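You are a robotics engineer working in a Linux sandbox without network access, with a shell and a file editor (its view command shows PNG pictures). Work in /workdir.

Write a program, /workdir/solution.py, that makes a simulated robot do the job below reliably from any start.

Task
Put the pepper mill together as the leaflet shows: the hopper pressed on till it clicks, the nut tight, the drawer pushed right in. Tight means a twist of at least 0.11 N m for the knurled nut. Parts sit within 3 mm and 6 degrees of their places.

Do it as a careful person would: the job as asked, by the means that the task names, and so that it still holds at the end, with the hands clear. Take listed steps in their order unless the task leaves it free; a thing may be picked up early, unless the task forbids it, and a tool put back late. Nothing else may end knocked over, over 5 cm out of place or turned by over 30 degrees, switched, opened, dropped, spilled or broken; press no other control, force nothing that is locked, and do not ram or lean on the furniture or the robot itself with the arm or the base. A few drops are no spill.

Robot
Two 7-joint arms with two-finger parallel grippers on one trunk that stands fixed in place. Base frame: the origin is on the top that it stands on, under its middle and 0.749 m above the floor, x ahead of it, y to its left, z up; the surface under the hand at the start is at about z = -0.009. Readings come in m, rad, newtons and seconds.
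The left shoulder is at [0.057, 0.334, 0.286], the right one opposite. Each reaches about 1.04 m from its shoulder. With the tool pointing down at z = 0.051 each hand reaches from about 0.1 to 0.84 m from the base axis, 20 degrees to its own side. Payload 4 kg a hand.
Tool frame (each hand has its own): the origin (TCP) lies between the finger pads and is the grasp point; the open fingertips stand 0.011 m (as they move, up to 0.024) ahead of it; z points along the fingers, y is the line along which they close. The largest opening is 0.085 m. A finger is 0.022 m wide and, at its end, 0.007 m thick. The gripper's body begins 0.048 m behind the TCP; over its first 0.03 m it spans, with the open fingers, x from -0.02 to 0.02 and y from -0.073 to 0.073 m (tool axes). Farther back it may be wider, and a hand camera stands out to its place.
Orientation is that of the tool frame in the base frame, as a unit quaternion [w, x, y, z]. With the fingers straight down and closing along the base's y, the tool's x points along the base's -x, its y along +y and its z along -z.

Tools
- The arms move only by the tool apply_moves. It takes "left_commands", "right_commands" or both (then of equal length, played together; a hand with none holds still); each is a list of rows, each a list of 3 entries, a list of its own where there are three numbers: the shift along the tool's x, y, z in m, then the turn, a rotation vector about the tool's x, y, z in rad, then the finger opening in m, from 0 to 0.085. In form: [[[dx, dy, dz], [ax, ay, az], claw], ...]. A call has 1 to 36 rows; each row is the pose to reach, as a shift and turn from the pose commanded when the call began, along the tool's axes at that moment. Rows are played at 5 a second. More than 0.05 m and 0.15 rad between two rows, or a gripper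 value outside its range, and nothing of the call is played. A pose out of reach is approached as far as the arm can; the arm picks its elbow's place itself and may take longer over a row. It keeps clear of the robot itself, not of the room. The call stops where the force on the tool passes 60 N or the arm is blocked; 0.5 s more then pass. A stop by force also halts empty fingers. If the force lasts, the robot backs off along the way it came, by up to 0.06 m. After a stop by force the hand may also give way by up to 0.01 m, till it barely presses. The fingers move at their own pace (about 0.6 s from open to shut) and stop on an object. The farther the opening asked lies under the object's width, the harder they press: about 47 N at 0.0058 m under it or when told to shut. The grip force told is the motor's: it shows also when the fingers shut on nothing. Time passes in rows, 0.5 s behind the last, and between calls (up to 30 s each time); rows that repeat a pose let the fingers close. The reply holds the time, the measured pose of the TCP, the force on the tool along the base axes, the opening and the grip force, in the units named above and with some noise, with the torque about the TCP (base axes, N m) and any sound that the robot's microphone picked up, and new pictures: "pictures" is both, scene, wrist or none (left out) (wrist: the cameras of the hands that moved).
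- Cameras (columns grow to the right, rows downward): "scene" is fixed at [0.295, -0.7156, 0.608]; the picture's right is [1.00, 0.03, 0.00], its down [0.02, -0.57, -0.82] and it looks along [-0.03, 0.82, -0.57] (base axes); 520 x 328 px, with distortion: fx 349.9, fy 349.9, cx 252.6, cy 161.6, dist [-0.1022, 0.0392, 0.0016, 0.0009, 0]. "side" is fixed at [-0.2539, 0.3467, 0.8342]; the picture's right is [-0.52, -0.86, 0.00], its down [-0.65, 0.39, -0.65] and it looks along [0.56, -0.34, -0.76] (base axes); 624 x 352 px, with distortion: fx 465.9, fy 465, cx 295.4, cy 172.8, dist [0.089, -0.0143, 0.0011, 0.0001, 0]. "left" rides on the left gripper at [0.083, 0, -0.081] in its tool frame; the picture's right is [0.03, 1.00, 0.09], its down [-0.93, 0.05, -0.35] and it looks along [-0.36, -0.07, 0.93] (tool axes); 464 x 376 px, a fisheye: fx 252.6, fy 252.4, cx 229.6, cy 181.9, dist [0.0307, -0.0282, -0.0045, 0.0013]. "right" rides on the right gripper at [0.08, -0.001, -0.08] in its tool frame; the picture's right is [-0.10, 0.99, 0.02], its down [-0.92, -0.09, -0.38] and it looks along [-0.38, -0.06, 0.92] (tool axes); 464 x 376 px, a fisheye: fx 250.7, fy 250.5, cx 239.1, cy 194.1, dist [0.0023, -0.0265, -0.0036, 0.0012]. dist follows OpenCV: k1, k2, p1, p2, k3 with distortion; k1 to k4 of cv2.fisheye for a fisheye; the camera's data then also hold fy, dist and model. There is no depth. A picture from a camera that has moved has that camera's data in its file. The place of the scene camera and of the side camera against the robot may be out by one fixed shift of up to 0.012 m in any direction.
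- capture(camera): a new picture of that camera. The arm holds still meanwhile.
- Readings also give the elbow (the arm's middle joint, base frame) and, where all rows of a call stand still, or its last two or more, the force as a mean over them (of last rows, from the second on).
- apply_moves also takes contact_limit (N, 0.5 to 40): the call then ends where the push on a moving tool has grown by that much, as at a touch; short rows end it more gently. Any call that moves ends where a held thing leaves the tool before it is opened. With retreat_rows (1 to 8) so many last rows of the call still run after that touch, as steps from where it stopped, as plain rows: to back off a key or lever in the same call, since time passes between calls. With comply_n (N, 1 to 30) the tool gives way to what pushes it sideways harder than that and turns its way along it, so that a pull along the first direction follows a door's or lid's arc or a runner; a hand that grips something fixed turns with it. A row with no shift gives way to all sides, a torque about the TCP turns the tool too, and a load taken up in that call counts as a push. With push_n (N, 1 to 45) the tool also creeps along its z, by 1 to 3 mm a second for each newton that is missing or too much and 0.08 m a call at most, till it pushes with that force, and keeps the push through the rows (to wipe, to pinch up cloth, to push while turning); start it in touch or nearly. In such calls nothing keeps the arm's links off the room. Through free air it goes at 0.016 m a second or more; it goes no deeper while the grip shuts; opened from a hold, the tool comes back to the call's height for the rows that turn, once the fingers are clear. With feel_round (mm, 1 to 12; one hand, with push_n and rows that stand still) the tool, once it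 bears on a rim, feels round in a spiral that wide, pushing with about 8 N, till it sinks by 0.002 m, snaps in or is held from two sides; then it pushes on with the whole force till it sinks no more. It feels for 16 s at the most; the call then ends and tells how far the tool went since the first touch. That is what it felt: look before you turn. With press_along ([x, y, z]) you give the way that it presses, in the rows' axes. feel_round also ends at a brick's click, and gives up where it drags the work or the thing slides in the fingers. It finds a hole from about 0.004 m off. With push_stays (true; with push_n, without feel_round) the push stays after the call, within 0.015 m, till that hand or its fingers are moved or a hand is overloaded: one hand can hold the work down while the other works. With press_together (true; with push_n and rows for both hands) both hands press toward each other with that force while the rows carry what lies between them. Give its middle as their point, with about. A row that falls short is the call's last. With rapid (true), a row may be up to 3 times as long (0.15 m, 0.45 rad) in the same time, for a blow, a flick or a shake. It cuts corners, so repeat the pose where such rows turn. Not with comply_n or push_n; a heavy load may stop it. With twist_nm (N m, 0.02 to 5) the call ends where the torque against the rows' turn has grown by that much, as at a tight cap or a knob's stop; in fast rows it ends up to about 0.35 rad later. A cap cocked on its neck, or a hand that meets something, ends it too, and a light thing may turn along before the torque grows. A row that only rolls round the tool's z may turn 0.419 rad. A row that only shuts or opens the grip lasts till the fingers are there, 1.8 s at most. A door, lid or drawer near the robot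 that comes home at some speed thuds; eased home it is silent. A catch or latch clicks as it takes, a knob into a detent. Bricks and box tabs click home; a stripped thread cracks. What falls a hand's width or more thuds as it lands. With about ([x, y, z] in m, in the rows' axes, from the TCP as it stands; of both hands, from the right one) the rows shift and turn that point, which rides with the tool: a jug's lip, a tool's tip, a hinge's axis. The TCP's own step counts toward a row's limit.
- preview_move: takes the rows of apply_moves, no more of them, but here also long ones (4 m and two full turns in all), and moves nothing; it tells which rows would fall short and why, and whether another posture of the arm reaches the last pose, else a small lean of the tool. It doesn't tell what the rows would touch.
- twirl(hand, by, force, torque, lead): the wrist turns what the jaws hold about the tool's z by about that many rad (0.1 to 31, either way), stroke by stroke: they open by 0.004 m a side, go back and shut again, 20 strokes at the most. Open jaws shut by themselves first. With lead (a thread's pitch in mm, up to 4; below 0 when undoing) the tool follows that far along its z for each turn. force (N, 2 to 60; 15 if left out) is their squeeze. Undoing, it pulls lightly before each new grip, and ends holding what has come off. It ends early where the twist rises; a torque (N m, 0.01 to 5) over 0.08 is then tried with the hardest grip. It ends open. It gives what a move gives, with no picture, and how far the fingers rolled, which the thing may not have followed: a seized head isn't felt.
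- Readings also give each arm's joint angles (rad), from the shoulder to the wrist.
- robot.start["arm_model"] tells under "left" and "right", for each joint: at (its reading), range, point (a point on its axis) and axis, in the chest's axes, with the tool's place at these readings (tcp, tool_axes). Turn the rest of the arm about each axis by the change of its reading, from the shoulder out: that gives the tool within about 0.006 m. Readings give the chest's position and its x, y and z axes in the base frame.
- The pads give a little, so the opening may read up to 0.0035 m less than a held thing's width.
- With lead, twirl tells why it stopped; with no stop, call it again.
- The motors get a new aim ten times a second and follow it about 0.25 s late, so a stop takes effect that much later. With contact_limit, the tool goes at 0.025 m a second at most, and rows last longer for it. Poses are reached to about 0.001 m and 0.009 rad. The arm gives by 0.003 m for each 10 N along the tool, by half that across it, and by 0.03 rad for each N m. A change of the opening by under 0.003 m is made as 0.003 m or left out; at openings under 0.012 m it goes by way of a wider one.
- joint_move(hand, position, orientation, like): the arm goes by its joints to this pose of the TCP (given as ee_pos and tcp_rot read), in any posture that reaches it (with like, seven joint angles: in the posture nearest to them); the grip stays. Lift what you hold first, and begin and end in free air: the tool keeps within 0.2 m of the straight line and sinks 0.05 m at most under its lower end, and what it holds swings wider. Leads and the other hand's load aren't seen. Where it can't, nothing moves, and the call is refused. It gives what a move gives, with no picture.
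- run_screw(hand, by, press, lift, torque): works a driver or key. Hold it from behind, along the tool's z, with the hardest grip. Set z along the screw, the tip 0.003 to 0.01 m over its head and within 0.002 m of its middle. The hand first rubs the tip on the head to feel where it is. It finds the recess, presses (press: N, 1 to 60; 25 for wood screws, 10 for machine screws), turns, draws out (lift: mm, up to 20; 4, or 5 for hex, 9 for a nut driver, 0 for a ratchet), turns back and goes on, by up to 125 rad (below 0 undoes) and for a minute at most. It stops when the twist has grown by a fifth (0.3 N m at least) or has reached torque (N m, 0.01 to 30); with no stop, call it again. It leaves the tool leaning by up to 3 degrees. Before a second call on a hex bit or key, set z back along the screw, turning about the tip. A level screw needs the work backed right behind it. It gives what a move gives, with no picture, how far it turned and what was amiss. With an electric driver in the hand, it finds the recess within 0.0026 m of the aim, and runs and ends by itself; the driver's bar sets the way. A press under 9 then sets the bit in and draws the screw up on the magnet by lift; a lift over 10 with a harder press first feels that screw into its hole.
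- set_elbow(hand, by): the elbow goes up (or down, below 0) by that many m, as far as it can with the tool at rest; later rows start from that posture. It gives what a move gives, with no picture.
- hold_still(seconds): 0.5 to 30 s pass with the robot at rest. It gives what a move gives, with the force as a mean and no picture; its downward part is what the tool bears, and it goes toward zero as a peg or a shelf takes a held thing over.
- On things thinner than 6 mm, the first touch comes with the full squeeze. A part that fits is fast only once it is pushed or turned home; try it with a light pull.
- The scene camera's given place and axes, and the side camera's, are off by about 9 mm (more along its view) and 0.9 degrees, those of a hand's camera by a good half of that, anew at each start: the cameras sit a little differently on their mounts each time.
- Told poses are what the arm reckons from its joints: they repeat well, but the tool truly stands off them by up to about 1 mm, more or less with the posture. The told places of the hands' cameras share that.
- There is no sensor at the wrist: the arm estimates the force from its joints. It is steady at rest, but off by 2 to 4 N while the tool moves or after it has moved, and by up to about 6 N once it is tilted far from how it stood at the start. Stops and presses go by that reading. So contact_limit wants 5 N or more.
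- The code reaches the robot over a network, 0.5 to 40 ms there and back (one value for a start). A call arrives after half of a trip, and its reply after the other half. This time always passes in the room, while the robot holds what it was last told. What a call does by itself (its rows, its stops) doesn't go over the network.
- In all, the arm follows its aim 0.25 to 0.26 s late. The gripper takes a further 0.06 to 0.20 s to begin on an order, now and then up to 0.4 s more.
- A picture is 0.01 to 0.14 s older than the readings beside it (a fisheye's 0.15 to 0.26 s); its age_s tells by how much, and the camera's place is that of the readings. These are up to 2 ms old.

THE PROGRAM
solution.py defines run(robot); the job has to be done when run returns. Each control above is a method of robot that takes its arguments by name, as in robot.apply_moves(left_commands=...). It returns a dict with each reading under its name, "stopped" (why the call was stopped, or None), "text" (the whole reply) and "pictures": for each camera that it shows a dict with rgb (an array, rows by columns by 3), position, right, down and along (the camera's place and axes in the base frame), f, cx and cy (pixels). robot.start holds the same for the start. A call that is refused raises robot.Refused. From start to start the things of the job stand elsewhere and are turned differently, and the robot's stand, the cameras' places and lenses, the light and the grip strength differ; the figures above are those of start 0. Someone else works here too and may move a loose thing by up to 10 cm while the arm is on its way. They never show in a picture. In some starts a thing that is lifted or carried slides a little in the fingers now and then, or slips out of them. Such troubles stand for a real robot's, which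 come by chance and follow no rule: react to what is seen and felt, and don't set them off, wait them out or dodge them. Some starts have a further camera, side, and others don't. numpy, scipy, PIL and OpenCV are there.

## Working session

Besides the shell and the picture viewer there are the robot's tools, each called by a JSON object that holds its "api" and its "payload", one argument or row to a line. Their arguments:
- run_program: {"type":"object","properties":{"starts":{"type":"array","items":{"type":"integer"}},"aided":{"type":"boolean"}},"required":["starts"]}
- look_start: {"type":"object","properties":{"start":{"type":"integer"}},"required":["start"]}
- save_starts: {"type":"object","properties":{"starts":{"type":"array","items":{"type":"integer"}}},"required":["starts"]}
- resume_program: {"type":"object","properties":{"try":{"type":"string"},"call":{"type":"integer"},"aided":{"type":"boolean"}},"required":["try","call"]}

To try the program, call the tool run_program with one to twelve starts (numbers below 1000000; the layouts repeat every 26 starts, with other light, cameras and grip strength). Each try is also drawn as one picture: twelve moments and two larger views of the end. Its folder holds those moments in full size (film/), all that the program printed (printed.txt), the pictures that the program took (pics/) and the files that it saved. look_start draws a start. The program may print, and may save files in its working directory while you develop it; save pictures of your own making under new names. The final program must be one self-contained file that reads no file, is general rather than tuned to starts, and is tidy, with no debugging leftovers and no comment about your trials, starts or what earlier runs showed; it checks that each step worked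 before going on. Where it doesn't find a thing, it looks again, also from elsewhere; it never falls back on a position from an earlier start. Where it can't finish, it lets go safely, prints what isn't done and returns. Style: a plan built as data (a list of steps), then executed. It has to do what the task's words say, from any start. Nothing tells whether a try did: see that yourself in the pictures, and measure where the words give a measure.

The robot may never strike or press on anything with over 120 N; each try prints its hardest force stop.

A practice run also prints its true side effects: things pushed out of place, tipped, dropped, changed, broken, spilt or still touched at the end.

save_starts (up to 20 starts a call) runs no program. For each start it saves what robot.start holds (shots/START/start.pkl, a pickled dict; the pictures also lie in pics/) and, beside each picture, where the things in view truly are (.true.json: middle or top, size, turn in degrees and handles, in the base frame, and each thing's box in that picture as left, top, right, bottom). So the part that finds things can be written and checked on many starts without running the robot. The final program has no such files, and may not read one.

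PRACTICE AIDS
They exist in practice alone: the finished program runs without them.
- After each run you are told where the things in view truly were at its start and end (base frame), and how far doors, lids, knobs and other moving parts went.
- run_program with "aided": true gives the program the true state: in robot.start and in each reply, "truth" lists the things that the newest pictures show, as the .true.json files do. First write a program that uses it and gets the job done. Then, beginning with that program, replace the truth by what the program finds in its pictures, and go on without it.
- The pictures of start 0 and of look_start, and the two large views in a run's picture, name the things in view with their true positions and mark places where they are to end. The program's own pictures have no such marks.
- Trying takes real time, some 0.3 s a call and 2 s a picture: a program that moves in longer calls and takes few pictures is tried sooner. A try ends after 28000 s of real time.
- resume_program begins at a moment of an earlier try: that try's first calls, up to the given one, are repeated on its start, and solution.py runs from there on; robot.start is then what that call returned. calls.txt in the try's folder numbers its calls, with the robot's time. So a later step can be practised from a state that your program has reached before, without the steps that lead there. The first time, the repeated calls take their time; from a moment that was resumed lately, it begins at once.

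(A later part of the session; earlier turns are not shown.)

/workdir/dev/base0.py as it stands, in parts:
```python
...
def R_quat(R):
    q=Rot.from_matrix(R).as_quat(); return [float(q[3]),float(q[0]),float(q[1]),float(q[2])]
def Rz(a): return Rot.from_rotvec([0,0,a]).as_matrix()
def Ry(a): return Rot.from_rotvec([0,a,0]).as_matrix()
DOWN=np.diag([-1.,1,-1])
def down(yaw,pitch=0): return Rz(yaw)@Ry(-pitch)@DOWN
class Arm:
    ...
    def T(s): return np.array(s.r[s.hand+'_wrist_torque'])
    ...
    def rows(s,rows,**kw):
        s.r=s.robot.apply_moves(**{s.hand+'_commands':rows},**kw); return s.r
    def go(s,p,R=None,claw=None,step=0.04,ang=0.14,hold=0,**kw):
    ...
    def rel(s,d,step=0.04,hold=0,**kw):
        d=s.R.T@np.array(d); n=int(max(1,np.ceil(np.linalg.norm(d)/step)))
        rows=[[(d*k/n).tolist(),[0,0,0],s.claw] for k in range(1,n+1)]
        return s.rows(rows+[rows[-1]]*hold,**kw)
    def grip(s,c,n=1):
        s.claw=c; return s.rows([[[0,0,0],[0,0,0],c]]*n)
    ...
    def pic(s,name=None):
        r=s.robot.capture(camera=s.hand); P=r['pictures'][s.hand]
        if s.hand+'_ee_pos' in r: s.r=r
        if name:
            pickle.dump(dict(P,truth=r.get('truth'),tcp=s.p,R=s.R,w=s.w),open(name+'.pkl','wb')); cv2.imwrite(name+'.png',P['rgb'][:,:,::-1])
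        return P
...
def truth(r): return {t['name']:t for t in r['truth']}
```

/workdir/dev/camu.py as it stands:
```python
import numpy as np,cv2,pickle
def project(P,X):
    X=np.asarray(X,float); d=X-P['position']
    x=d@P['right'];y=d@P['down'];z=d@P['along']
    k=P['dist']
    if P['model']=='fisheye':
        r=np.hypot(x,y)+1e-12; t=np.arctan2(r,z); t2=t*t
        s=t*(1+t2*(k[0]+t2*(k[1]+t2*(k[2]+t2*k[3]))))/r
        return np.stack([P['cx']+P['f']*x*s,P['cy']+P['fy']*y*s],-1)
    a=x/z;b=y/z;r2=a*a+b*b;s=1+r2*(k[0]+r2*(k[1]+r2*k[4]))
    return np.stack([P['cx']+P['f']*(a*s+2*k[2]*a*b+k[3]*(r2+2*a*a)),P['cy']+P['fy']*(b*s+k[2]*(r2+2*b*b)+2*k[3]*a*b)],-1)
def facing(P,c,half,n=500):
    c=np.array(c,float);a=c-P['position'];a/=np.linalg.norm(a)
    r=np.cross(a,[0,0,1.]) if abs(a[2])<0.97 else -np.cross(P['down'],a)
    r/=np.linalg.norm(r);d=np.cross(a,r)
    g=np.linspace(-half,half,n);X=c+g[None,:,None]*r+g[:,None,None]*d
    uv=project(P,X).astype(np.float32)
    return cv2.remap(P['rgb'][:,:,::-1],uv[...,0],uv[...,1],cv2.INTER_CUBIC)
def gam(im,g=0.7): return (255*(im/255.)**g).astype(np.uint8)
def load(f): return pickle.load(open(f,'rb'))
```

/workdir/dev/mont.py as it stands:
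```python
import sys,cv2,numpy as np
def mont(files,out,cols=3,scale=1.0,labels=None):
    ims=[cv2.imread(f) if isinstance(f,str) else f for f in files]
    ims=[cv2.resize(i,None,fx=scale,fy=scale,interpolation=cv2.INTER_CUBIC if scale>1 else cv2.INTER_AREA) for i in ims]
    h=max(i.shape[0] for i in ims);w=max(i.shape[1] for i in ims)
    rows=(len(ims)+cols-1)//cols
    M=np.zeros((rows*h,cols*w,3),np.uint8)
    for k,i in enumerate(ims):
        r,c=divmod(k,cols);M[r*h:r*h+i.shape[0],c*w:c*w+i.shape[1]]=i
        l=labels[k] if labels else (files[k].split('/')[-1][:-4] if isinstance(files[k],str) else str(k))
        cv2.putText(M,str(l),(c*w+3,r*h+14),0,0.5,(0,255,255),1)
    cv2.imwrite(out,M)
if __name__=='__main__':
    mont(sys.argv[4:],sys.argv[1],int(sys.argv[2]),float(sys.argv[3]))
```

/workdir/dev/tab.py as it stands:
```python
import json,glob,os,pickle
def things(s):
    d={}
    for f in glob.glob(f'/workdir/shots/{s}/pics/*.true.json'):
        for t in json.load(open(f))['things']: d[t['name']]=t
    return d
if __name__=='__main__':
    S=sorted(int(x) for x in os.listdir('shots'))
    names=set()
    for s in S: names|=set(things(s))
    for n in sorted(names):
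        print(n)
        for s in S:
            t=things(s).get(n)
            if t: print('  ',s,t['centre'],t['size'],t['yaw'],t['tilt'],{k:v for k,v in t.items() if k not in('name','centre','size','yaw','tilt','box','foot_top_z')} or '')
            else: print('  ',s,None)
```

View /tmp/a.png

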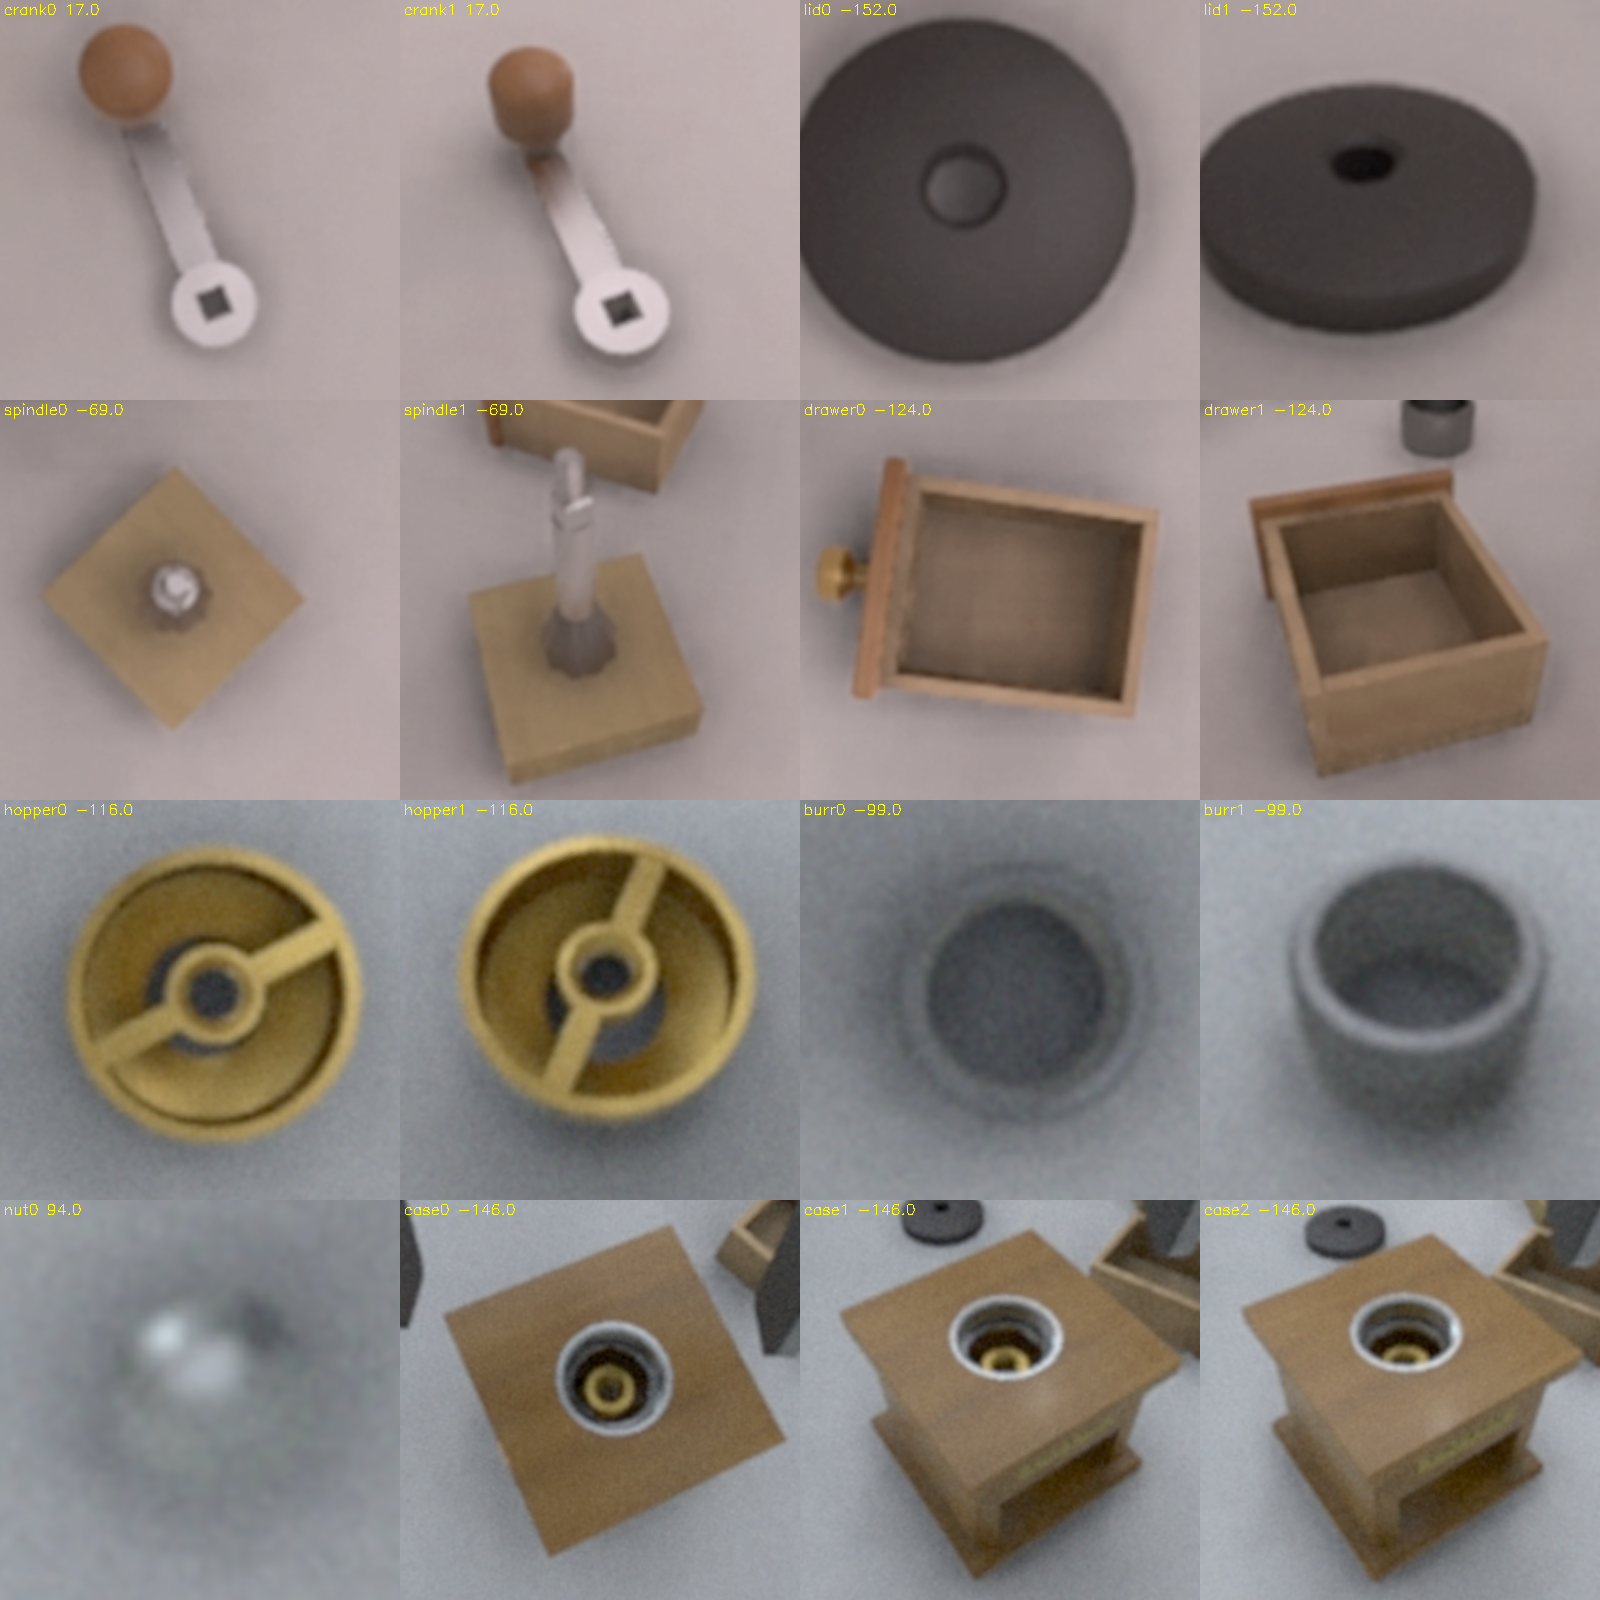

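```bash
cd /workdir/runs/005_start0; sed -n 30,45p calls.txt | cut -c1-220; python3 - <<'E'
import sys;sys.path.insert(0,'/workdir/dev')
from camu import *
for f in 'crank0 crank1 lid0 lid1 spindle0 spindle1 drawer0 drawer1 hopper0 hopper1 burr0 burr1 nut0 case0'.split():
    P=load(f+'.pkl'); print(f,[(t['centre'],t['yaw']) for t in P['truth'] if 'case' in t['name']])
P=load('spindle1.pkl')
ims=[gam(facing(P,[0.193,-0.143,0.07],0.022,500)),gam(facing(P,[0.193,-0.143,0.025],0.022,500)),gam(facing(load('spindle0.pkl'),[0.193,-0.143,0.075],0.015,500))]
from mont import mont
mont(ims,'/tmp/a.png',3,1)
E
```

```text
30 39.0 s apply_moves
31 39.7 s apply_moves
32 39.7 s capture
33 41.7 s apply_moves
34 42.4 s apply_moves
35 42.5 s capture
36 43.4 s apply_moves
37 45.2 s apply_moves
38 46.0 s apply_moves
39 46.0 s capture
40 48.2 s apply_moves
41 49.0 s apply_moves
42 49.0 s capture
43 50.7 s apply_moves
44 53.0 s apply_moves
45 54.4 s apply_moves
crank0 [([0.308, 0.109, 0.03], -174.0)]
crank1 [([0.308, 0.109, 0.03], -174.0)]
lid0 [([0.308, 0.109, 0.03], -174.0)]
lid1 [([0.308, 0.109, 0.03], -174.0)]
spindle0 [([0.308, 0.109, 0.03], -174.0)]
spindle1 [([0.308, 0.109, 0.03], -174.0)]
drawer0 [([0.308, 0.109, 0.03], -174.0)]
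drawer1 [([0.308, 0.109, 0.03], -174.0)]
hopper0 [([0.308, 0.109, 0.03], -174.0)]
hopper1 [([0.308, 0.109, 0.03], -174.0)]
burr0 [([0.311, 0.068, 0.03], -146.0)]
burr1 [([0.311, 0.068, 0.03], -146.0)]
nut0 [([0.311, 0.068, 0.03], -146.0)]
case0 [([0.311, 0.068, 0.03], -146.0)]
```

View /tmp/a.png

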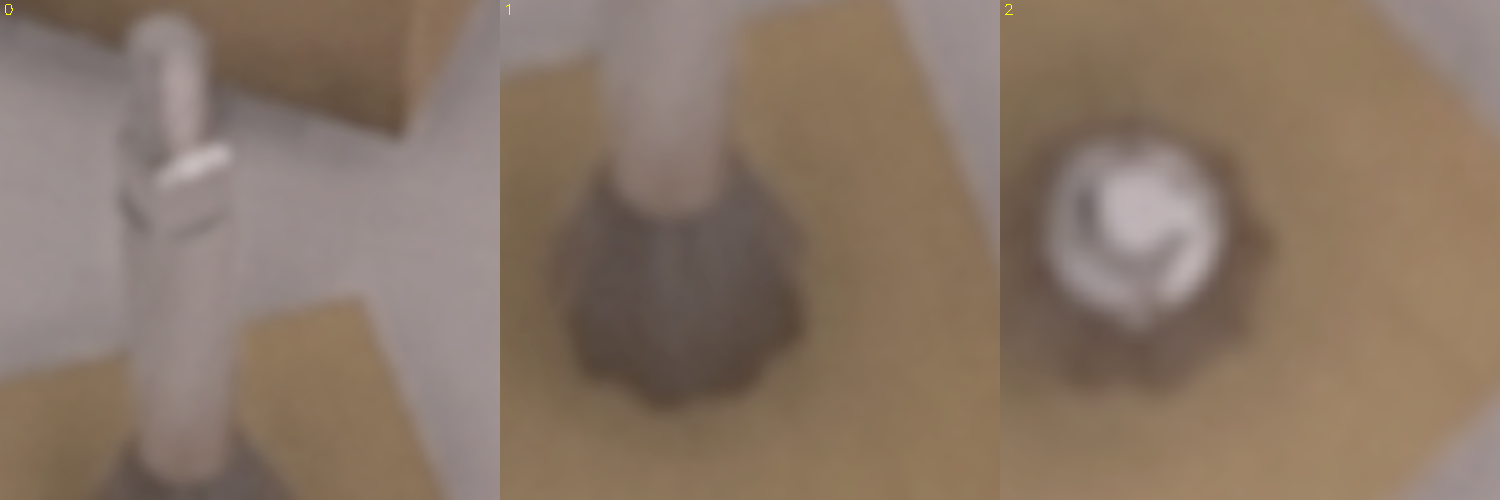

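View /workdir/runs/005_start0/film.png

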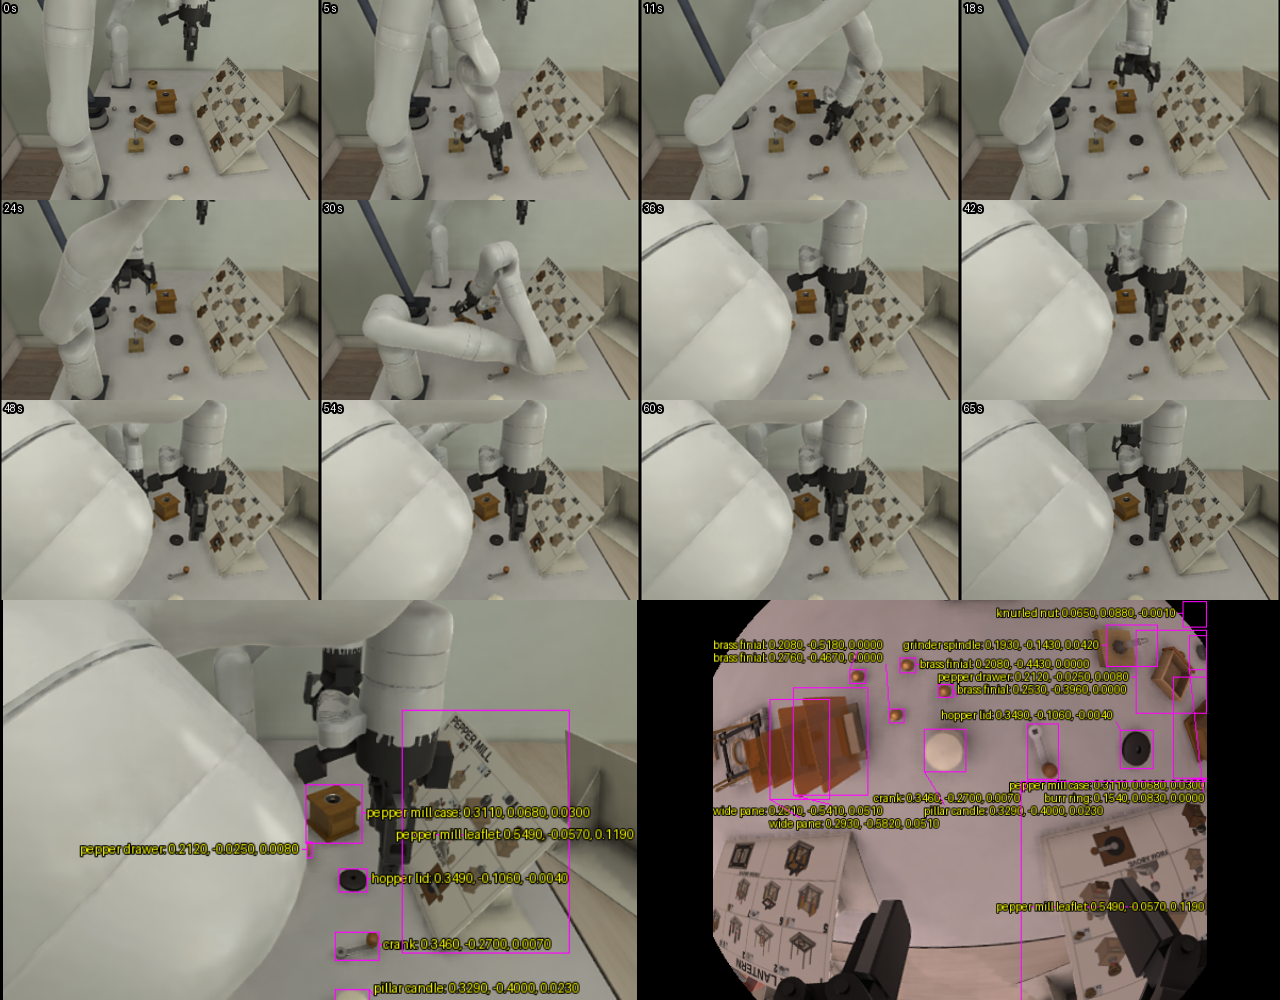

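```bash
cd /workdir; python3 - <<'E'
import sys;sys.path.insert(0,'dev')
from tab import things
import pickle,numpy as np
from scipy.spatial.transform import Rotation as Rot
np.set_printoptions(precision=4,suppress=True,linewidth=150)
def zero(m):
    R=np.eye(3);t=np.zeros(3);out=[]
    for q,p,a in zip(m['at'],np.array(m['point']),np.array(m['axis'])):
        out.append(np.r_[R@p+t,R@a])
        Q=Rot.from_rotvec(-q*a).as_matrix(); t=R@(p-Q@p)+t;R=R@Q
    return np.array(out),R@m['tcp']+t,R@np.array(m['tool_axes']).T
st=pickle.load(open('shots/0/start.pkl','rb'))
for h in('left','right'): print(*zero(st['arm_model'][h]),sep='\n')
N=['pepper mill case','grinder spindle','burr ring','brass hopper','hopper lid','crank','knurled nut','pepper drawer']
for s in range(26):
    st=pickle.load(open(f'shots/{s}/start.pkl','rb'));T=things(s)
    b=[np.array(st['arm_model'][h]['point'][0][:2]) for h in('left','right')]
    print(s,b[0],T[N[0]]['foot_top_z'][0],' '.join('%s %2d/%2d/%2d'%(n.split()[-1][:3],*[100*np.linalg.norm(T[n]['centre'][:2]-x) for x in b+[np.zeros(2)]]) for n in N))
E
```

```text
[[ 0.06    0.33   -0.1283  0.      0.     -1.    ]
 [ 0.06    0.3354  0.     -0.      1.      0.    ]
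 [ 0.0599  0.3417  0.2104 -0.     -0.      1.0001]
 [ 0.06    0.3354  0.4208 -0.0001  1.      0.0001]
 [ 0.0599  0.329   0.6292 -0.0001 -0.      1.    ]
 [ 0.0599  0.3289  0.7351 -0.0002  1.      0.    ]
 [ 0.0599  0.3286  0.9026 -0.0001 -0.0001  1.    ]]
[0.0599 0.3285 1.0446]
[[-1.      0.0001 -0.0001]
 [-0.0001 -1.     -0.0001]
 [-0.0001 -0.0001  1.    ]]
[[ 0.06   -0.33   -0.1283  0.      0.      1.    ]
 [ 0.06   -0.3354 -0.     -0.0001  1.      0.    ]
 [ 0.06   -0.3418  0.2104 -0.      0.     -1.    ]
 [ 0.06   -0.3354  0.4208  0.      1.     -0.    ]
 [ 0.0601 -0.329   0.6292 -0.     -0.0001 -1.    ]
 [ 0.06   -0.3288  0.7352 -0.0001  1.     -0.0001]
 [ 0.06   -0.3286  0.9027  0.     -0.     -1.    ]]
[ 0.06   -0.3286  1.0447]
[[-1.      0.0001 -0.    ]
 [-0.0001 -1.      0.    ]
 [-0.      0.      1.    ]]
0 [0.06 0.33] -0.009 cas 33/50/32 spi 49/22/24 rin 26/42/17 hop 18/64/37 lid 52/36/36 cra 66/29/43 nut 24/41/10 dra 38/34/21
1 [0.06 0.33] -0.005 cas 21/46/17 spi 40/28/16 rin 24/84/55 hop 23/66/41 lid 40/43/31 cra 55/20/29 nut 15/54/26 dra 32/54/35
2 [0.06 0.33] -0.008 cas 40/39/28 spi 43/22/13 rin 22/58/33 hop 15/50/17 lid 24/42/14 cra 66/31/45 nut 17/65/38 dra 31/49/30
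3 [0.06 0.33] -0.007 cas 46/29/26 spi 58/15/30 rin 36/54/37 hop 18/47/16 lid 53/39/39 cra 68/22/42 nut 39/27/ 9 dra 33/36/18
4 [0.06 0.33] -0.006 cas 41/51/38 spi 52/27/30 rin 50/41/38 hop 17/71/43 lid 34/33/13 cra 62/18/35 nut 29/44/24 dra 22/44/15
5 [0.06 0.33] -0.003 cas 60/31/40 spi 63/12/34 rin 44/27/22 hop 25/57/34 lid 72/30/48 cra 55/23/31 nut 27/47/25 dra 36/36/21
6 [0.06 0.33] -0.001 cas 52/31/33 spi 65/28/42 rin 25/53/30 hop 19/46/14 lid 59/11/29 cra 69/15/41 nut 39/38/27 dra 42/24/14
7 [0.06 0.33] -0.01 cas 57/28/35 spi 44/24/19 rin 29/36/ 9 hop 20/57/31 lid 44/37/30 cra 54/11/23 nut 15/51/21 dra 35/34/17
8 [0.06 0.33] -0.002 cas 14/54/24 spi 31/37/15 rin 18/63/36 hop 20/79/50 lid 45/31/26 cra 45/44/36 nut 23/73/46 dra 33/53/35
9 [0.06 0.33] -0.006 cas 47/39/35 spi 59/54/52 rin 38/34/21 hop 48/18/19 lid 69/41/51 cra 61/32/41 nut 35/40/24 dra 47/28/26
10 [0.06 0.33] -0.009 cas 50/33/32 spi 57/56/52 rin 64/38/46 hop 65/11/36 lid 52/49/44 cra 50/61/51 nut 55/21/30 dra 33/41/23
11 [0.06 0.33] -0.006 cas 51/46/42 spi 63/40/47 rin 55/17/28 hop 46/21/18 lid 70/36/50 cra 69/57/60 nut 38/34/21 dra 61/28/39
12 [0.06 0.33] -0.009 cas 91/64/77 spi 70/28/46 rin 105/68/87 hop 112/75/95 lid 69/48/55 cra 67/37/48 nut 86/51/68 dra 97/47/73
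13 [0.06 0.33] -0.007 cas 66/31/44 spi 57/14/28 rin 34/49/32 hop 13/52/20 lid 51/36/35 cra 47/31/28 nut 13/69/39 dra 35/38/21
14 [0.06 0.33] -0.001 cas 23/56/32 spi 23/42/11 rin 26/76/50 hop 27/86/57 lid 13/53/20 cra 40/38/27 nut 10/73/40 dra 11/66/37
15 [0.06 0.33] -0.003 cas 34/48/32 spi 37/29/12 rin 26/72/47 hop 20/80/50 lid 41/34/25 cra 27/44/21 nut 35/58/40 dra 15/57/29
16 [0.06 0.33] -0.008 cas 45/48/39 spi 67/45/52 rin 51/36/35 hop 45/20/15 lid 63/67/62 cra 57/52/50 nut 61/26/38 dra 47/30/28
17 [0.06 0.33] -0.002 cas 31/49/30 spi 34/36/19 rin 15/78/47 hop 30/86/58 lid 16/49/17 cra 23/44/17 nut  7/66/36 dra 22/70/44
18 [0.06 0.33] -0.003 cas 50/16/18 spi 61/18/34 rin 36/42/27 hop 19/46/15 lid 74/21/46 cra 63/29/41 nut 30/35/10 dra 51/27/30
19 [0.06 0.33] -0.007 cas 60/28/38 spi 46/19/15 rin 36/37/23 hop 24/53/29 lid 49/21/23 cra 43/29/23 nut 20/65/39 dra 30/37/14
20 [0.06 0.33] -0.002 cas 37/48/33 spi 27/41/17 rin 29/78/53 hop 12/69/40 lid 16/51/22 cra 35/62/43 nut 29/67/44 dra 26/58/36
21 [0.06 0.33] -0.006 cas 50/17/20 spi 63/12/34 rin 42/43/33 hop 15/50/17 lid 49/28/28 cra 69/29/46 nut 61/27/39 dra 35/33/16
22 [0.06 0.33] -0.008 cas 33/41/23 spi 50/21/25 rin 38/52/38 hop 15/60/32 lid 51/39/38 cra 62/24/38 nut 26/40/12 dra 29/58/37
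23 [0.06 0.33] -0.009 cas 64/31/43 spi 50/18/22 rin 12/61/32 hop 18/54/27 lid 39/28/15 cra 41/40/30 nut 17/49/18 dra 31/42/23
24 [0.06 0.33] -0.009 cas 58/43/45 spi 68/39/50 rin 48/36/33 hop 49/16/16 lid 61/53/53 cra 80/55/65 nut 42/35/26 dra 59/28/37
25 [0.06 0.33] -0.005 cas 68/67/65 spi 36/64/46 rin 45/64/50 hop 85/95/90 lid 49/57/47 cra 54/47/45 nut 63/88/75 dra 61/73/65
```

```bash
cd /workdir; cat > dev/base1.py <<'E'
def wrap(a): return (a+np.pi)%(2*np.pi)-np.pi
def upright(h): return Rz(h+np.pi)@DOWN
def rv(v): return Rot.from_rotvec(v).as_matrix()
class Arm1(Arm):
    def __init__(s,robot,hand):
        super().__init__(robot,hand); s.sg=1 if hand=='left' else -1
        s.sh=np.array([0.06,0.33*s.sg,0.2858])
    def say(s,l=''):
        ex=[x for x in s.r['text'].split('\n') if not x.startswith(('left','right','chest','time','stops'))]
        print(l,'t%.0f'%s.r['time'],'p',(s.p*1000).round(1),'z',(s.R[:2,2]*1000).round(0),'h%.1f'%np.degrees(s.h),'F',s.F,'T',s.T,'w',s.w,'g',s.r[s.hand+'_gripper_force'],'|',ex or '')
    @property
    def h(s): return np.arctan2(s.R[1,0],s.R[0,0])
    def cam(s): return np.array([0.082,0,-0.08]),np.array([-0.37,-0.06,0.927])
    def ik(s,p,R):
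        w=np.array(p)-0.3095*R[:,2]-s.sh; d=np.linalg.norm(w); a=np.arctan2(w[1],w[0])
        c=(d*d-.4208**2-.3143**2)/(2*.4208*.3143)
        if not np.cos(2.5)<c<np.cos(.2): return None
        q4=np.arccos(c); q2=np.arctan2(np.hypot(*w[:2]),w[2])-np.arctan2(.3143*np.sin(q4),.4208+.3143*c)
        q5,q6,q7=Rot.from_matrix((Rz(a)@Ry(q2+q4)).T@R@Rz(np.pi)).as_euler('ZYZ')
        if q6>2.0 or abs(q7)>3.0: return None
        return [float(x) for x in(-s.sg*a,q2,0,q4,s.sg*q5,q6,s.sg*q7)]
    def az(s,p): return np.arctan2(p[1]-s.sh[1],p[0]-s.sh[0])
    def jm(s,p,R):
        q=s.ik(p,R); assert q,('ik',p)
        s.r=s.robot.joint_move(hand=s.hand,position=[float(x) for x in p],orientation=R_quat(R),like=q)
    def up(s,z=0.33): s.go([s.p[0],s.p[1],z])
    def park(s):
        s.jm([0.42,0.36*s.sg,0.7],Ry(-0.6)@upright(0))
    def fine(s,p,R,n=4,tol=0.0002):
        for i in range(n):
            s.go(p,R,hold=1)
            if np.linalg.norm(s.p-p)<tol and Rot.from_matrix(s.R.T@R).magnitude()<0.004: break
    def watch(s,c,h,pitch=0.9,dist=0.22):
        cc,a=s.cam(); R=down(h+np.pi,pitch); p=np.array(c)-R@a*dist-R@cc
        s.jm(p+[0,0,0.15],R); s.go(p,R)
def tr(robot,*names):
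    T={}
    for c in ('scene','side'):
        T.update(truth(robot.capture(camera=c)))
        if all(any(n in k for k in T) for n in names): break
    for n in names:
        for k,t in T.items():
            if n in k: print('   TRUE',k,t['centre'],t['yaw'],t['tilt'],t['foot_top_z'])
    return T
np.set_printoptions(suppress=True,linewidth=200)
E
cat > dev/e3.py <<'E'
def run(robot):
    T=truth(robot.start)
    A=Arm1(robot,'right');B=Arm1(robot,'left')
    B.park(); B.say('park')
    sp=np.array(T['grinder spindle']['centre']); top=T['grinder spindle']['foot_top_z'][1]
    ca=np.array(T['pepper mill case']['centre']); z0,zt=T['pepper mill case']['foot_top_z']
    print(T['grinder spindle'],T['pepper mill case'])
    R=upright(0); A.jm([0.44,-0.14,0.2],R); A.grip(0); A.go([0.44,-0.14,z0+0.04],R); A.say('over')
    A.rel([0,0,-0.03],step=0.002,contact_limit=6); A.say('touch')
    for i in range(4): A.rel([0,0,-0.001],hold=2); A.say('press')
    for i in range(7): A.rel([0,0,0.001],hold=2); A.say('release')
    A.up(0.2); A.grip(0.04)
    h=np.radians(T['grinder spindle']['yaw']+90); R=upright(h)
    p=np.array([sp[0],sp[1],top+0.04])
    for i in range(4): A.go(p,R,hold=1); A.say('fine')
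    p[2]=top-0.018; A.fine(p,R); A.say('at'); A.pic('a0')
    A.grip(0); A.say('grip'); A.pic('a1')
    A.rel([0,0,0.03],step=0.005); A.say('lift'); A.up(0.2); tr(robot,'spindle')
    R=upright(np.radians(T['pepper mill case']['yaw']-90))
    L=p[2]-T['grinder spindle']['foot_top_z'][0]
    A.fine([ca[0],ca[1],0.2],R); A.fine([ca[0],ca[1],zt+L+0.005],R); A.say('hover'); A.pic('a2'); tr(robot,'grinder','case')
    A.rel([0,0,-0.06],step=0.002,contact_limit=7); A.say('ins'); tr(robot,'grinder','case'); A.pic('a3')
    A.grip(0.04); A.say('open'); A.rel([0,0,0.05]); A.pic('a4'); tr(robot,'grinder','case')
E
cat dev/base0.py dev/base1.py dev/e3.py > solution.py
```

```text
(no output)
```

{"api": "run_program", "payload": {
  "starts": [9],
  "aided": true
}}

```text
start 9: the program ran to its end; ended at 67 s after 49 calls; force stops 0; side effects: none; picture: runs/006_start9/film.png
truly, at the start (base frame, m): pepper mill case middle [0.347, -0.052, 0.034], turned 20.0 degrees; grinder spindle middle [0.524, -0.046, 0.046], turned -134.0 degrees; burr ring middle [0.216, -0.021, 0.004], turned 103.0 degrees; hopper lid middle [0.465, -0.232, -0.001], turned -54.0 degrees; crank middle [0.362, -0.203, 0.01], turned 66.0 degrees; pepper drawer middle [0.241, -0.109, 0.012], turned 117.0 degrees; brass hopper middle [0.117, -0.15, 0.01], turned -109.0 degrees; knurled nut middle [0.248, 0.028, 0.003], turned -104.0 degrees; pepper mill leaflet middle [0.431, 0.21, 0.135], turned -6.0 degrees; spindle block middle [0.524, -0.046, 0.004], turned -11.0 degrees; brass finial middle [0.612, -0.048, 0.004], turned 52.0 degrees; brass finial middle [0.646, -0.081, 0.004], turned 17.0 degrees; pillar candle middle [0.723, 0.038, 0.024], turned 23.0 degrees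; brass finial middle [0.698, -0.054, 0.004], turned -1.0 degrees; wide pane middle [0.77, -0.049, 0.056], turned 92.0 degrees
truly, at the end (base frame, m): pepper mill case middle [0.348, -0.051, 0.034], turned 20.0 degrees; grinder spindle middle [0.348, -0.051, 0.09], turned -160.0 degrees; burr ring middle [0.216, -0.021, 0.004], turned 103.0 degrees; hopper lid middle [0.465, -0.232, -0.001], turned -54.0 degrees; crank middle [0.362, -0.203, 0.01], turned 66.0 degrees; pepper drawer middle [0.241, -0.109, 0.012], turned 117.0 degrees; brass hopper middle [0.117, -0.15, 0.01], turned -109.0 degrees; knurled nut middle [0.248, 0.028, 0.003], turned -104.0 degrees; spindle block middle [0.524, -0.046, 0.004], turned -11.0 degrees; pepper mill leaflet middle [0.431, 0.21, 0.135], turned -6.0 degrees; brass finial middle [0.612, -0.048, 0.004], turned 52.0 degrees; brass finial middle [0.646, -0.081, 0.004], turned 17.0 degrees; brass finial middle [0.698, -0.054, 0.004], turned -1.0 degrees; brass finial middle [0.715, -0.1, 0.004], turned 2.0 degrees; pillar candle middle [0.723, 0.038, 0.024], turned 23.0 degrees; wide pane middle [0.77, -0.049, 0.056], turned 92.0 degrees
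[-0.03  0.4   0.1 ] w 0.0 g 33.5 | 
release t29 p [ 439.9 -139.7   17.5] z [ 0. -0.] h-0.1 F [ 0.9 -0.3  5.2] T [-0.02  0.39  0.13] w 0.0 g 33.7 | 
release t30 p [ 439.9 -139.7   17.5] z [ 0. -0.] h-0.1 F [ 1.4 -0.1  3.1] T [-0.01  0.35  0.11] w 0.0 g 33.5 | 
release t31 p [ 439.8 -139.8   17.5] z [ 0. -0.] h-0.1 F [1.9 0.2 0.6] T [-0.01  0.34  0.11] w 0.0 g 33.7 | 
release t32 p [ 439.9 -139.8   18.5] z [ 0. -0.] h-0.1 F [1.  1.2 0.1] T [-0.1   0.18  0.01] w 0.0 g 33.5 | 
release t33 p [ 439.9 -139.6   19.4] z [ 0. -0.] h-0.1 F [ 1.6  0.2 -2. ] T [ 0.02  0.37 -0.04] w 0.0 g 33.7 | 
release t34 p [ 439.8 -139.7   20.4] z [ 0. -0.] h-0.1 F [ 0.8 -0.8 -1. ] T [ 0.13  0.22 -0.01] w 0.0 g 34.0 | 
fine t41 p [523.4 -45.5 134.1] z [-3.  3.] h-43.7 F [ 0.7 -0.7  0.2] T [ 0.23 -0.01  0.07] w 0.0401 g 0.0 | 
fine t42 p [523.7 -46.1 134. ] z [ 3. -3.] h-44.2 F [0.6 0.1 0.9] T [-0.04  0.15  0.05] w 0.0401 g 0.1 | 
fine t42 p [523.7 -46.2 134. ] z [ 3. -3.] h-44.2 F [0.6 0.1 0.9] T [-0.02  0.14  0.06] w 0.0401 g 0.1 | 
fine t43 p [524.8 -45.8 133.6] z [-3.  3.] h-43.7 F [-0.2  0.  -1. ] T [-0.01 -0.02  0.03] w 0.0401 g 0.1 | 
at t47 p [524.3 -46.6  76.5] z [ 2. -1.] h-43.9 F [ 1.5 -0.2 -0.9] T [0.03 0.08 0.05] w 0.0401 g 0.0 | 
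grip t49 p [524.3 -46.6  76.4] z [ 2. -1.] h-43.9 F [ 1.4 -0.4 -0.9] T [0.04 0.07 0.04] w 0.0097 g 41.6 | 
lift t50 p [524.2 -46.  106.1] z [4. 0.] h-43.9 F [ 1.1  1.1 -4.4] T [-0.1   0.17 -0.11] w 0.0097 g 41.9 | 
   TRUE grinder spindle [0.524, -0.046, 0.17] -134.0 0 [0.122, 0.217]
   TRUE spindle block [0.524, -0.046, 0.004] -11.0 0 [-0.006, 0.014]
hover t60 p [346.9 -52.6 156.2] z [3. 8.] h-70.0 F [ 2.  -0.2 -1.9] T [0.11 0.39 0.03] w 0.0097 g 41.7 | 
   TRUE grinder spindle [0.347, -0.051, 0.126] -160.0 0 [0.079, 0.174]
   TRUE pepper mill case [0.347, -0.052, 0.034] 20.0 0 [-0.006, 0.074]
ins t65 p [347.4 -52.4 120.4] z [3. 5.] h-70.0 F [-0.7  0.3  0.8] T [ 0.07 -0.01  0.1 ] w 0.0097 g 41.6 | ["stopped in row 21 (right hand): the force on the tool changed by as much as was asked; the commanded pose now lies on the row's line, as far along as the tool got"]
   TRUE grinder spindle [0.348, -0.051, 0.09] -160.0 0 [0.043, 0.138]
   TRUE pepper mill case [0.348, -0.051, 0.034] 20.0 0 [-0.006, 0.074]
open t66 p [347.4 -52.4 120.3] z [3. 5.] h-70.0 F [-0.5  0.5  0.5] T [ 0.07 -0.01  0.09] w 0.0405 g 0.0 | 
   TRUE grinder spindle [0.348, -0.051, 0.09] -160.0 1 [0.043, 0.138]
   TRUE pepper mill case [0.348, -0.051, 0.034] 20.0 0 [-0.006, 0.074]
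```

```bash
cd /workdir; head -11 runs/006_start9/printed.txt | cut -c1-200; cat > dev/e4.py <<'E'
def run(robot):
    A=Arm1(robot,'right');B=Arm1(robot,'left')
    A.up(0.22)
    T=tr(robot,'case','burr','hopper')
    ca=np.array(T['pepper mill case']['centre']); z0,zt=T['pepper mill case']['foot_top_z']
    def pick(H,n,h,z,op,cl=0):
        c=T[n]['centre'];R=upright(h); H.go([c[0],c[1],0.2],R,claw=op); H.fine([c[0],c[1],z0+z+0.03],R,2); H.fine([c[0],c[1],z0+z],R,2); H.say('at')
        H.grip(cl); H.say('grip'); tr(robot,n); H.up(0.2)
    R=upright(np.radians(-70))
    pick(A,'burr ring',np.radians(-40),0.026,0.05)
    A.fine([ca[0],ca[1],0.18],R); A.pic('b0'); A.fine([ca[0],ca[1],zt+0.03],R,2); A.say('hover');A.pic('b1')
    A.rel([0,0,-0.03],step=0.002,contact_limit=7); A.say('ins'); tr(robot,'grinder','case','burr')
    A.grip(0.042); A.say('open'); A.up(0.18); A.pic('b2'); tr(robot,'grinder','case','burr')
    A.up(0.25); A.jm([0.45,-0.4,0.25],upright(0))
    B.jm([0.2,-0.1,0.35],upright(np.radians(-30)))
    pick(B,'brass hopper',np.radians(-30),0.032,0.075)
    R=upright(np.radians(-70)); ca=tr(robot,'case')['pepper mill case']['centre']
    B.fine([ca[0],ca[1],0.18],R); B.pic('b3')
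    B.rel([0,0,-0.03],step=0.005,contact_limit=7); B.say('ins')
    B.rel([0,0,-0.06],step=0.002,contact_limit=7); B.say('ins'); tr(robot,'grinder','case','burr','brass hopper'); B.pic('b4')
    for n in (10,20,30,42):
        B.rows([[[0,0,0],[0,0,0],0]]*6,push_n=n); B.say('push%d'%n)
    tr(robot,'grinder','case','burr','brass hopper')
    B.grip(0.075); B.up(0.18); B.pic('b5');tr(robot,'grinder','case','burr','brass hopper')
E
cat dev/base0.py dev/base1.py dev/e4.py > solution.py
```

```text
park t7 p [420.3 360.2 700.4] z [566.  -4.] h-0.1 F [-1.3 -0.8 -1.2] T [ 0.17 -0.42 -0.17] w 0.0851 g 0.0 | 
{'name': 'grinder spindle', 'centre': [0.524, -0.046, 0.046], 'size': [0.023, 0.023, 0.095], 'yaw': -134.0, 'tilt': 0, 'foot_top_z': [-0.001, 0.094]} {'name': 'pepper mill case', 'centre': [0.347, -0.
over t19 p [ 440.  -139.8   34.2] z [-2. -2.] h-0.1 F [1.  0.1 0.6] T [0.08 0.15 0.09] w 0.0 g 33.2 | 
touch t22 p [ 439.9 -139.7   17.5] z [-0. -2.] h-0.1 F [2.  0.2 0.9] T [0.   0.35 0.12] w 0.0 g 33.7 | ["stopped in row 12 (right hand): the force on the tool changed by as much as was asked; the comm
press t23 p [ 439.9 -139.7   17.5] z [ 0. -0.] h-0.1 F [1.5 0.  2.9] T [-0.01  0.36  0.12] w 0.0 g 33.5 | 
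press t24 p [ 439.9 -139.7   17.5] z [ 0. -0.] h-0.1 F [ 1.  -0.3  5.1] T [-0.02  0.4   0.12] w 0.0 g 33.3 | 
press t26 p [ 439.9 -139.7   17.5] z [ 0. -0.] h-0.1 F [ 0.5 -0.7  7.3] T [-0.01  0.41  0.12] w 0.0 g 33.1 | 
press t27 p [ 439.9 -139.7   17.5] z [ 0. -0.] h-0.1 F [-0.1 -1.   9.5] T [-0.02  0.41  0.12] w 0.0 g 33.2 | 
release t28 p [ 439.9 -139.7   17.5] z [ 0. -0.] h-0.1 F [ 0.4 -0.6  7.3] T [-0.03  0.4   0.1 ] w 0.0 g 33.5 | 
release t29 p [ 439.9 -139.7   17.5] z [ 0. -0.] h-0.1 F [ 0.9 -0.3  5.2] T [-0.02  0.39  0.13] w 0.0 g 33.7 | 
release t30 p [ 439.9 -139.7   17.5] z [ 0. -0.] h-0.1 F [ 1.4 -0.1  3.1] T [-0.01  0.35  0.11] w 0.0 g 33.5 | 
```

{"api": "resume_program", "payload": {
  "try": "006_start9",
  "call": 49,
  "aided": true
}}

```text
start 9: the program ran to its end; ended at 131 s after 54 calls; force stops 0; side effects: none; picture: runs/007_start9/film.png
truly, at the start (base frame, m): pepper mill case middle [0.347, -0.052, 0.034], turned 20.0 degrees; grinder spindle middle [0.524, -0.046, 0.046], turned -134.0 degrees; burr ring middle [0.216, -0.021, 0.004], turned 103.0 degrees; hopper lid middle [0.465, -0.232, -0.001], turned -54.0 degrees; crank middle [0.362, -0.203, 0.01], turned 66.0 degrees; pepper drawer middle [0.241, -0.109, 0.012], turned 117.0 degrees; brass hopper middle [0.117, -0.15, 0.01], turned -109.0 degrees; knurled nut middle [0.248, 0.028, 0.003], turned -104.0 degrees; pepper mill leaflet middle [0.431, 0.21, 0.135], turned -6.0 degrees; spindle block middle [0.524, -0.046, 0.004], turned -11.0 degrees; brass finial middle [0.612, -0.048, 0.004], turned 52.0 degrees; brass finial middle [0.646, -0.081, 0.004], turned 17.0 degrees; pillar candle middle [0.723, 0.038, 0.024], turned 23.0 degrees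; brass finial middle [0.698, -0.054, 0.004], turned -1.0 degrees; wide pane middle [0.77, -0.049, 0.056], turned 92.0 degrees
truly, at the end (base frame, m): pepper mill case middle [0.348, -0.052, 0.034], turned 20.0 degrees; grinder spindle middle [0.348, -0.051, 0.09], turned -160.0 degrees; burr ring middle [0.348, -0.051, 0.074], turned 71.0 degrees; hopper lid middle [0.465, -0.232, -0.001], turned -54.0 degrees; crank middle [0.362, -0.203, 0.01], turned 66.0 degrees; pepper drawer middle [0.241, -0.109, 0.012], turned 117.0 degrees; brass hopper middle [0.348, -0.052, 0.091], turned -149.0 degrees; knurled nut middle [0.248, 0.028, 0.003], turned -104.0 degrees; spindle block middle [0.524, -0.046, 0.004], turned -11.0 degrees; pepper mill leaflet middle [0.431, 0.21, 0.135], turned -6.0 degrees; brass finial middle [0.612, -0.048, 0.004], turned 52.0 degrees; brass finial middle [0.646, -0.081, 0.004], turned 17.0 degrees; brass finial middle [0.698, -0.054, 0.004], turned -1.0 degrees; brass finial middle [0.715, -0.1, 0.004], turned 2.0 degrees; pillar candle middle [0.723, 0.038, 0.024], turned 23.0 degrees; wide pane middle [0.77, -0.049, 0.056], turned 92.0 degrees
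5, 0.09] -160.0 0 [0.043, 0.137]
   TRUE pepper mill case [0.348, -0.05, 0.034] 20.0 0 [-0.006, 0.074]
   TRUE burr ring [0.349, -0.05, 0.081] 72.0 0 [0.071, 0.09]
open t87 p [348.2 -50.3  96.8] z [ 0. -3.] h-70.2 F [ 0.1 -1.3 -0.9] T [0.21 0.02 0.16] w 0.0416 g 0.1 | 
   TRUE grinder spindle [0.348, -0.05, 0.09] -160.0 0 [0.043, 0.138]
   TRUE pepper mill case [0.348, -0.05, 0.034] 20.0 0 [-0.006, 0.074]
   TRUE burr ring [0.349, -0.05, 0.074] 71.0 0 [0.064, 0.084]
at t106 p [ 116.8 -149.7   25.8] z [-1. -4.] h-29.9 F [ 1.  -0.4 -0.1] T [-0.08  0.02 -0.08] w 0.0752 g 0.1 | 
grip t107 p [ 116.8 -149.7   25.9] z [-1. -4.] h-29.9 F [ 0.9 -0.5 -0.3] T [-0.08 -0.02 -0.11] w 0.0557 g 41.3 | 
   TRUE brass hopper [0.117, -0.15, 0.01] -109.0 0 [-0.006, 0.027]
   TRUE pepper mill case [0.348, -0.05, 0.034] 20.0 0 [-0.006, 0.074]
ins t115 p [348.  -49.6 149.4] z [-0.  3.] h-70.3 F [ 0.   0.5 -1.6] T [-0.01 -0.28 -0.13] w 0.0557 g 41.1 | 
ins t121 p [348.3 -49.9 107.3] z [-2.  1.] h-70.3 F [0.5 1.6 0.3] T [-0.19  0.04 -0.13] w 0.0557 g 41.1 | ["stopped in row 24 (left hand): the force on the tool changed by as much as was asked; the commanded pose now lies on the row's line, as far along as the tool got"]
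   TRUE grinder spindle [0.348, -0.051, 0.09] -160.0 0 [0.043, 0.138]
   TRUE pepper mill case [0.348, -0.051, 0.034] 20.0 0 [-0.006, 0.074]
   TRUE burr ring [0.348, -0.051, 0.074] 71.0 0 [0.064, 0.084]
   TRUE brass hopper [0.348, -0.051, 0.092] -149.0 0 [0.075, 0.109]
push10 t123 p [348.1 -50.1 106.2] z [-3. -0.] h-70.3 F [-0.6  4.2  9.8] T [-0.23  0.07 -0.15] w 0.0557 g 41.5 | ['heard: snap']
push20 t124 p [348.2 -50.2 106.1] z [-3. -0.] h-70.3 F [-2.1  6.3 17.5] T [-0.18  0.12 -0.15] w 0.0557 g 41.3 | 
push30 t126 p [348.3 -50.4 106.1] z [ 1. -6.] h-70.4 F [-3.1  7.9 28.3] T [-0.17  0.16 -0.17] w 0.0557 g 42.0 | 
push42 t128 p [348.8 -51.5 102.8] z [  5. -11.] h-71.0 F [-4.5 10.2 37.9] T [-0.22  0.13 -0.53] w 0.0553 g 42.2 | 
   TRUE grinder spindle [0.348, -0.052, 0.09] -160.0 0 [0.043, 0.138]
   TRUE pepper mill case [0.348, -0.052, 0.034] 20.0 0 [-0.006, 0.074]
   TRUE burr ring [0.348, -0.052, 0.074] 71.0 0 [0.064, 0.084]
   TRUE brass hopper [0.348, -0.052, 0.091] -149.0 0 [0.074, 0.107]
   TRUE grinder spindle [0.348, -0.051, 0.09] -160.0 0 [0.043, 0.138]
   TRUE pepper mill case [0.348, -0.052, 0.034] 20.0 0 [-0.006, 0.074]
   TRUE burr ring [0.348, -0.051, 0.074] 71.0 0 [0.064, 0.084]
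   TRUE brass hopper [0.348, -0.052, 0.091] -149.0 0 [0.074, 0.107]
```

```bash
cd /workdir; head -7 runs/007_start9/printed.txt | cut -c1-170; tail -1 runs/007_start9/calls.txt; cat > dev/e5.py <<'E'
def run(robot):
    A=Arm1(robot,'right');B=Arm1(robot,'left')
    B.up(0.33)
    T=tr(robot,'case','lid','crank','nut')
    ca=np.array(T['pepper mill case']['centre']); z0,zt=T['pepper mill case']['foot_top_z']
    B.grip(0.085); B.watch([ca[0],ca[1],zt+0.045],np.radians(160),1.0,0.26); B.pic('c0')
    def pick(H,n,h,z,op,cl=0,off=(0,0)):
        c=np.array(T[n]['centre'][:2])+off;R=upright(h); H.jm([c[0],c[1],0.22],R); H.grip(op); H.fine([c[0],c[1],z0+z+0.03],R,2); H.fine([c[0],c[1],z0+z],R,2); H.say('at')
        H.grip(cl); H.say('grip'); tr(robot,n); H.up(0.2)
    R=upright(np.radians(-70))
    pick(A,'hopper lid',np.radians(-70),0.0235,0.07)
    A.fine([ca[0],ca[1],0.17],R); A.pic('c1')
    A.rel([0,0,-0.06],step=0.002,contact_limit=7); A.say('ins'); tr(robot,'grinder','case','lid'); B.pic('c2')
    A.grip(0.07); A.say('open'); A.up(0.2); B.pic('c3'); T.update(tr(robot,'grinder','case','lid'))
    y=np.radians(T['crank']['yaw']); 
    pick(A,'crank',y+np.pi,0.0245,0.035,off=-0.028*np.array([np.cos(y),np.sin(y)]))
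    ca=T['grinder spindle']['centre']
    R=upright(np.radians(200)); A.jm([ca[0],ca[1],0.22],R)
    A.fine([ca[0],ca[1],0.168],R); A.pic('c4');B.pic('c5'); tr(robot,'grinder','case','crank')
    A.rel([0,0,-0.04],step=0.002,contact_limit=7); A.say('ins'); tr(robot,'grinder','case','crank'); B.pic('c6')
E
cat dev/base0.py dev/base1.py dev/e5.py > solution.py
```

```text
   TRUE pepper mill case [0.348, -0.051, 0.034] 20.0 0 [-0.006, 0.074]
   TRUE burr ring [0.216, -0.021, 0.004] 103.0 0 [-0.006, 0.013]
   TRUE hopper lid [0.465, -0.232, -0.001] -54.0 0 [-0.006, 0.005]
   TRUE brass hopper [0.117, -0.15, 0.01] -109.0 0 [-0.006, 0.027]
at t74 p [216.  -20.9  20. ] z [ 2. -1.] h-39.8 F [ 0.7 -0.4 -0.9] T [0.1  0.11 0.15] w 0.0503 g 0.0 | 
grip t76 p [216.1 -20.8  20.2] z [ 2. -1.] h-39.6 F [ 0.1 -0.6 -0.7] T [ 0.19 -0.01  0.16] w 0.0329 g 42.2 | 
   TRUE burr ring [0.217, -0.02, 0.004] 102.0 0 [-0.006, 0.013]
103 131.2 s capture
```

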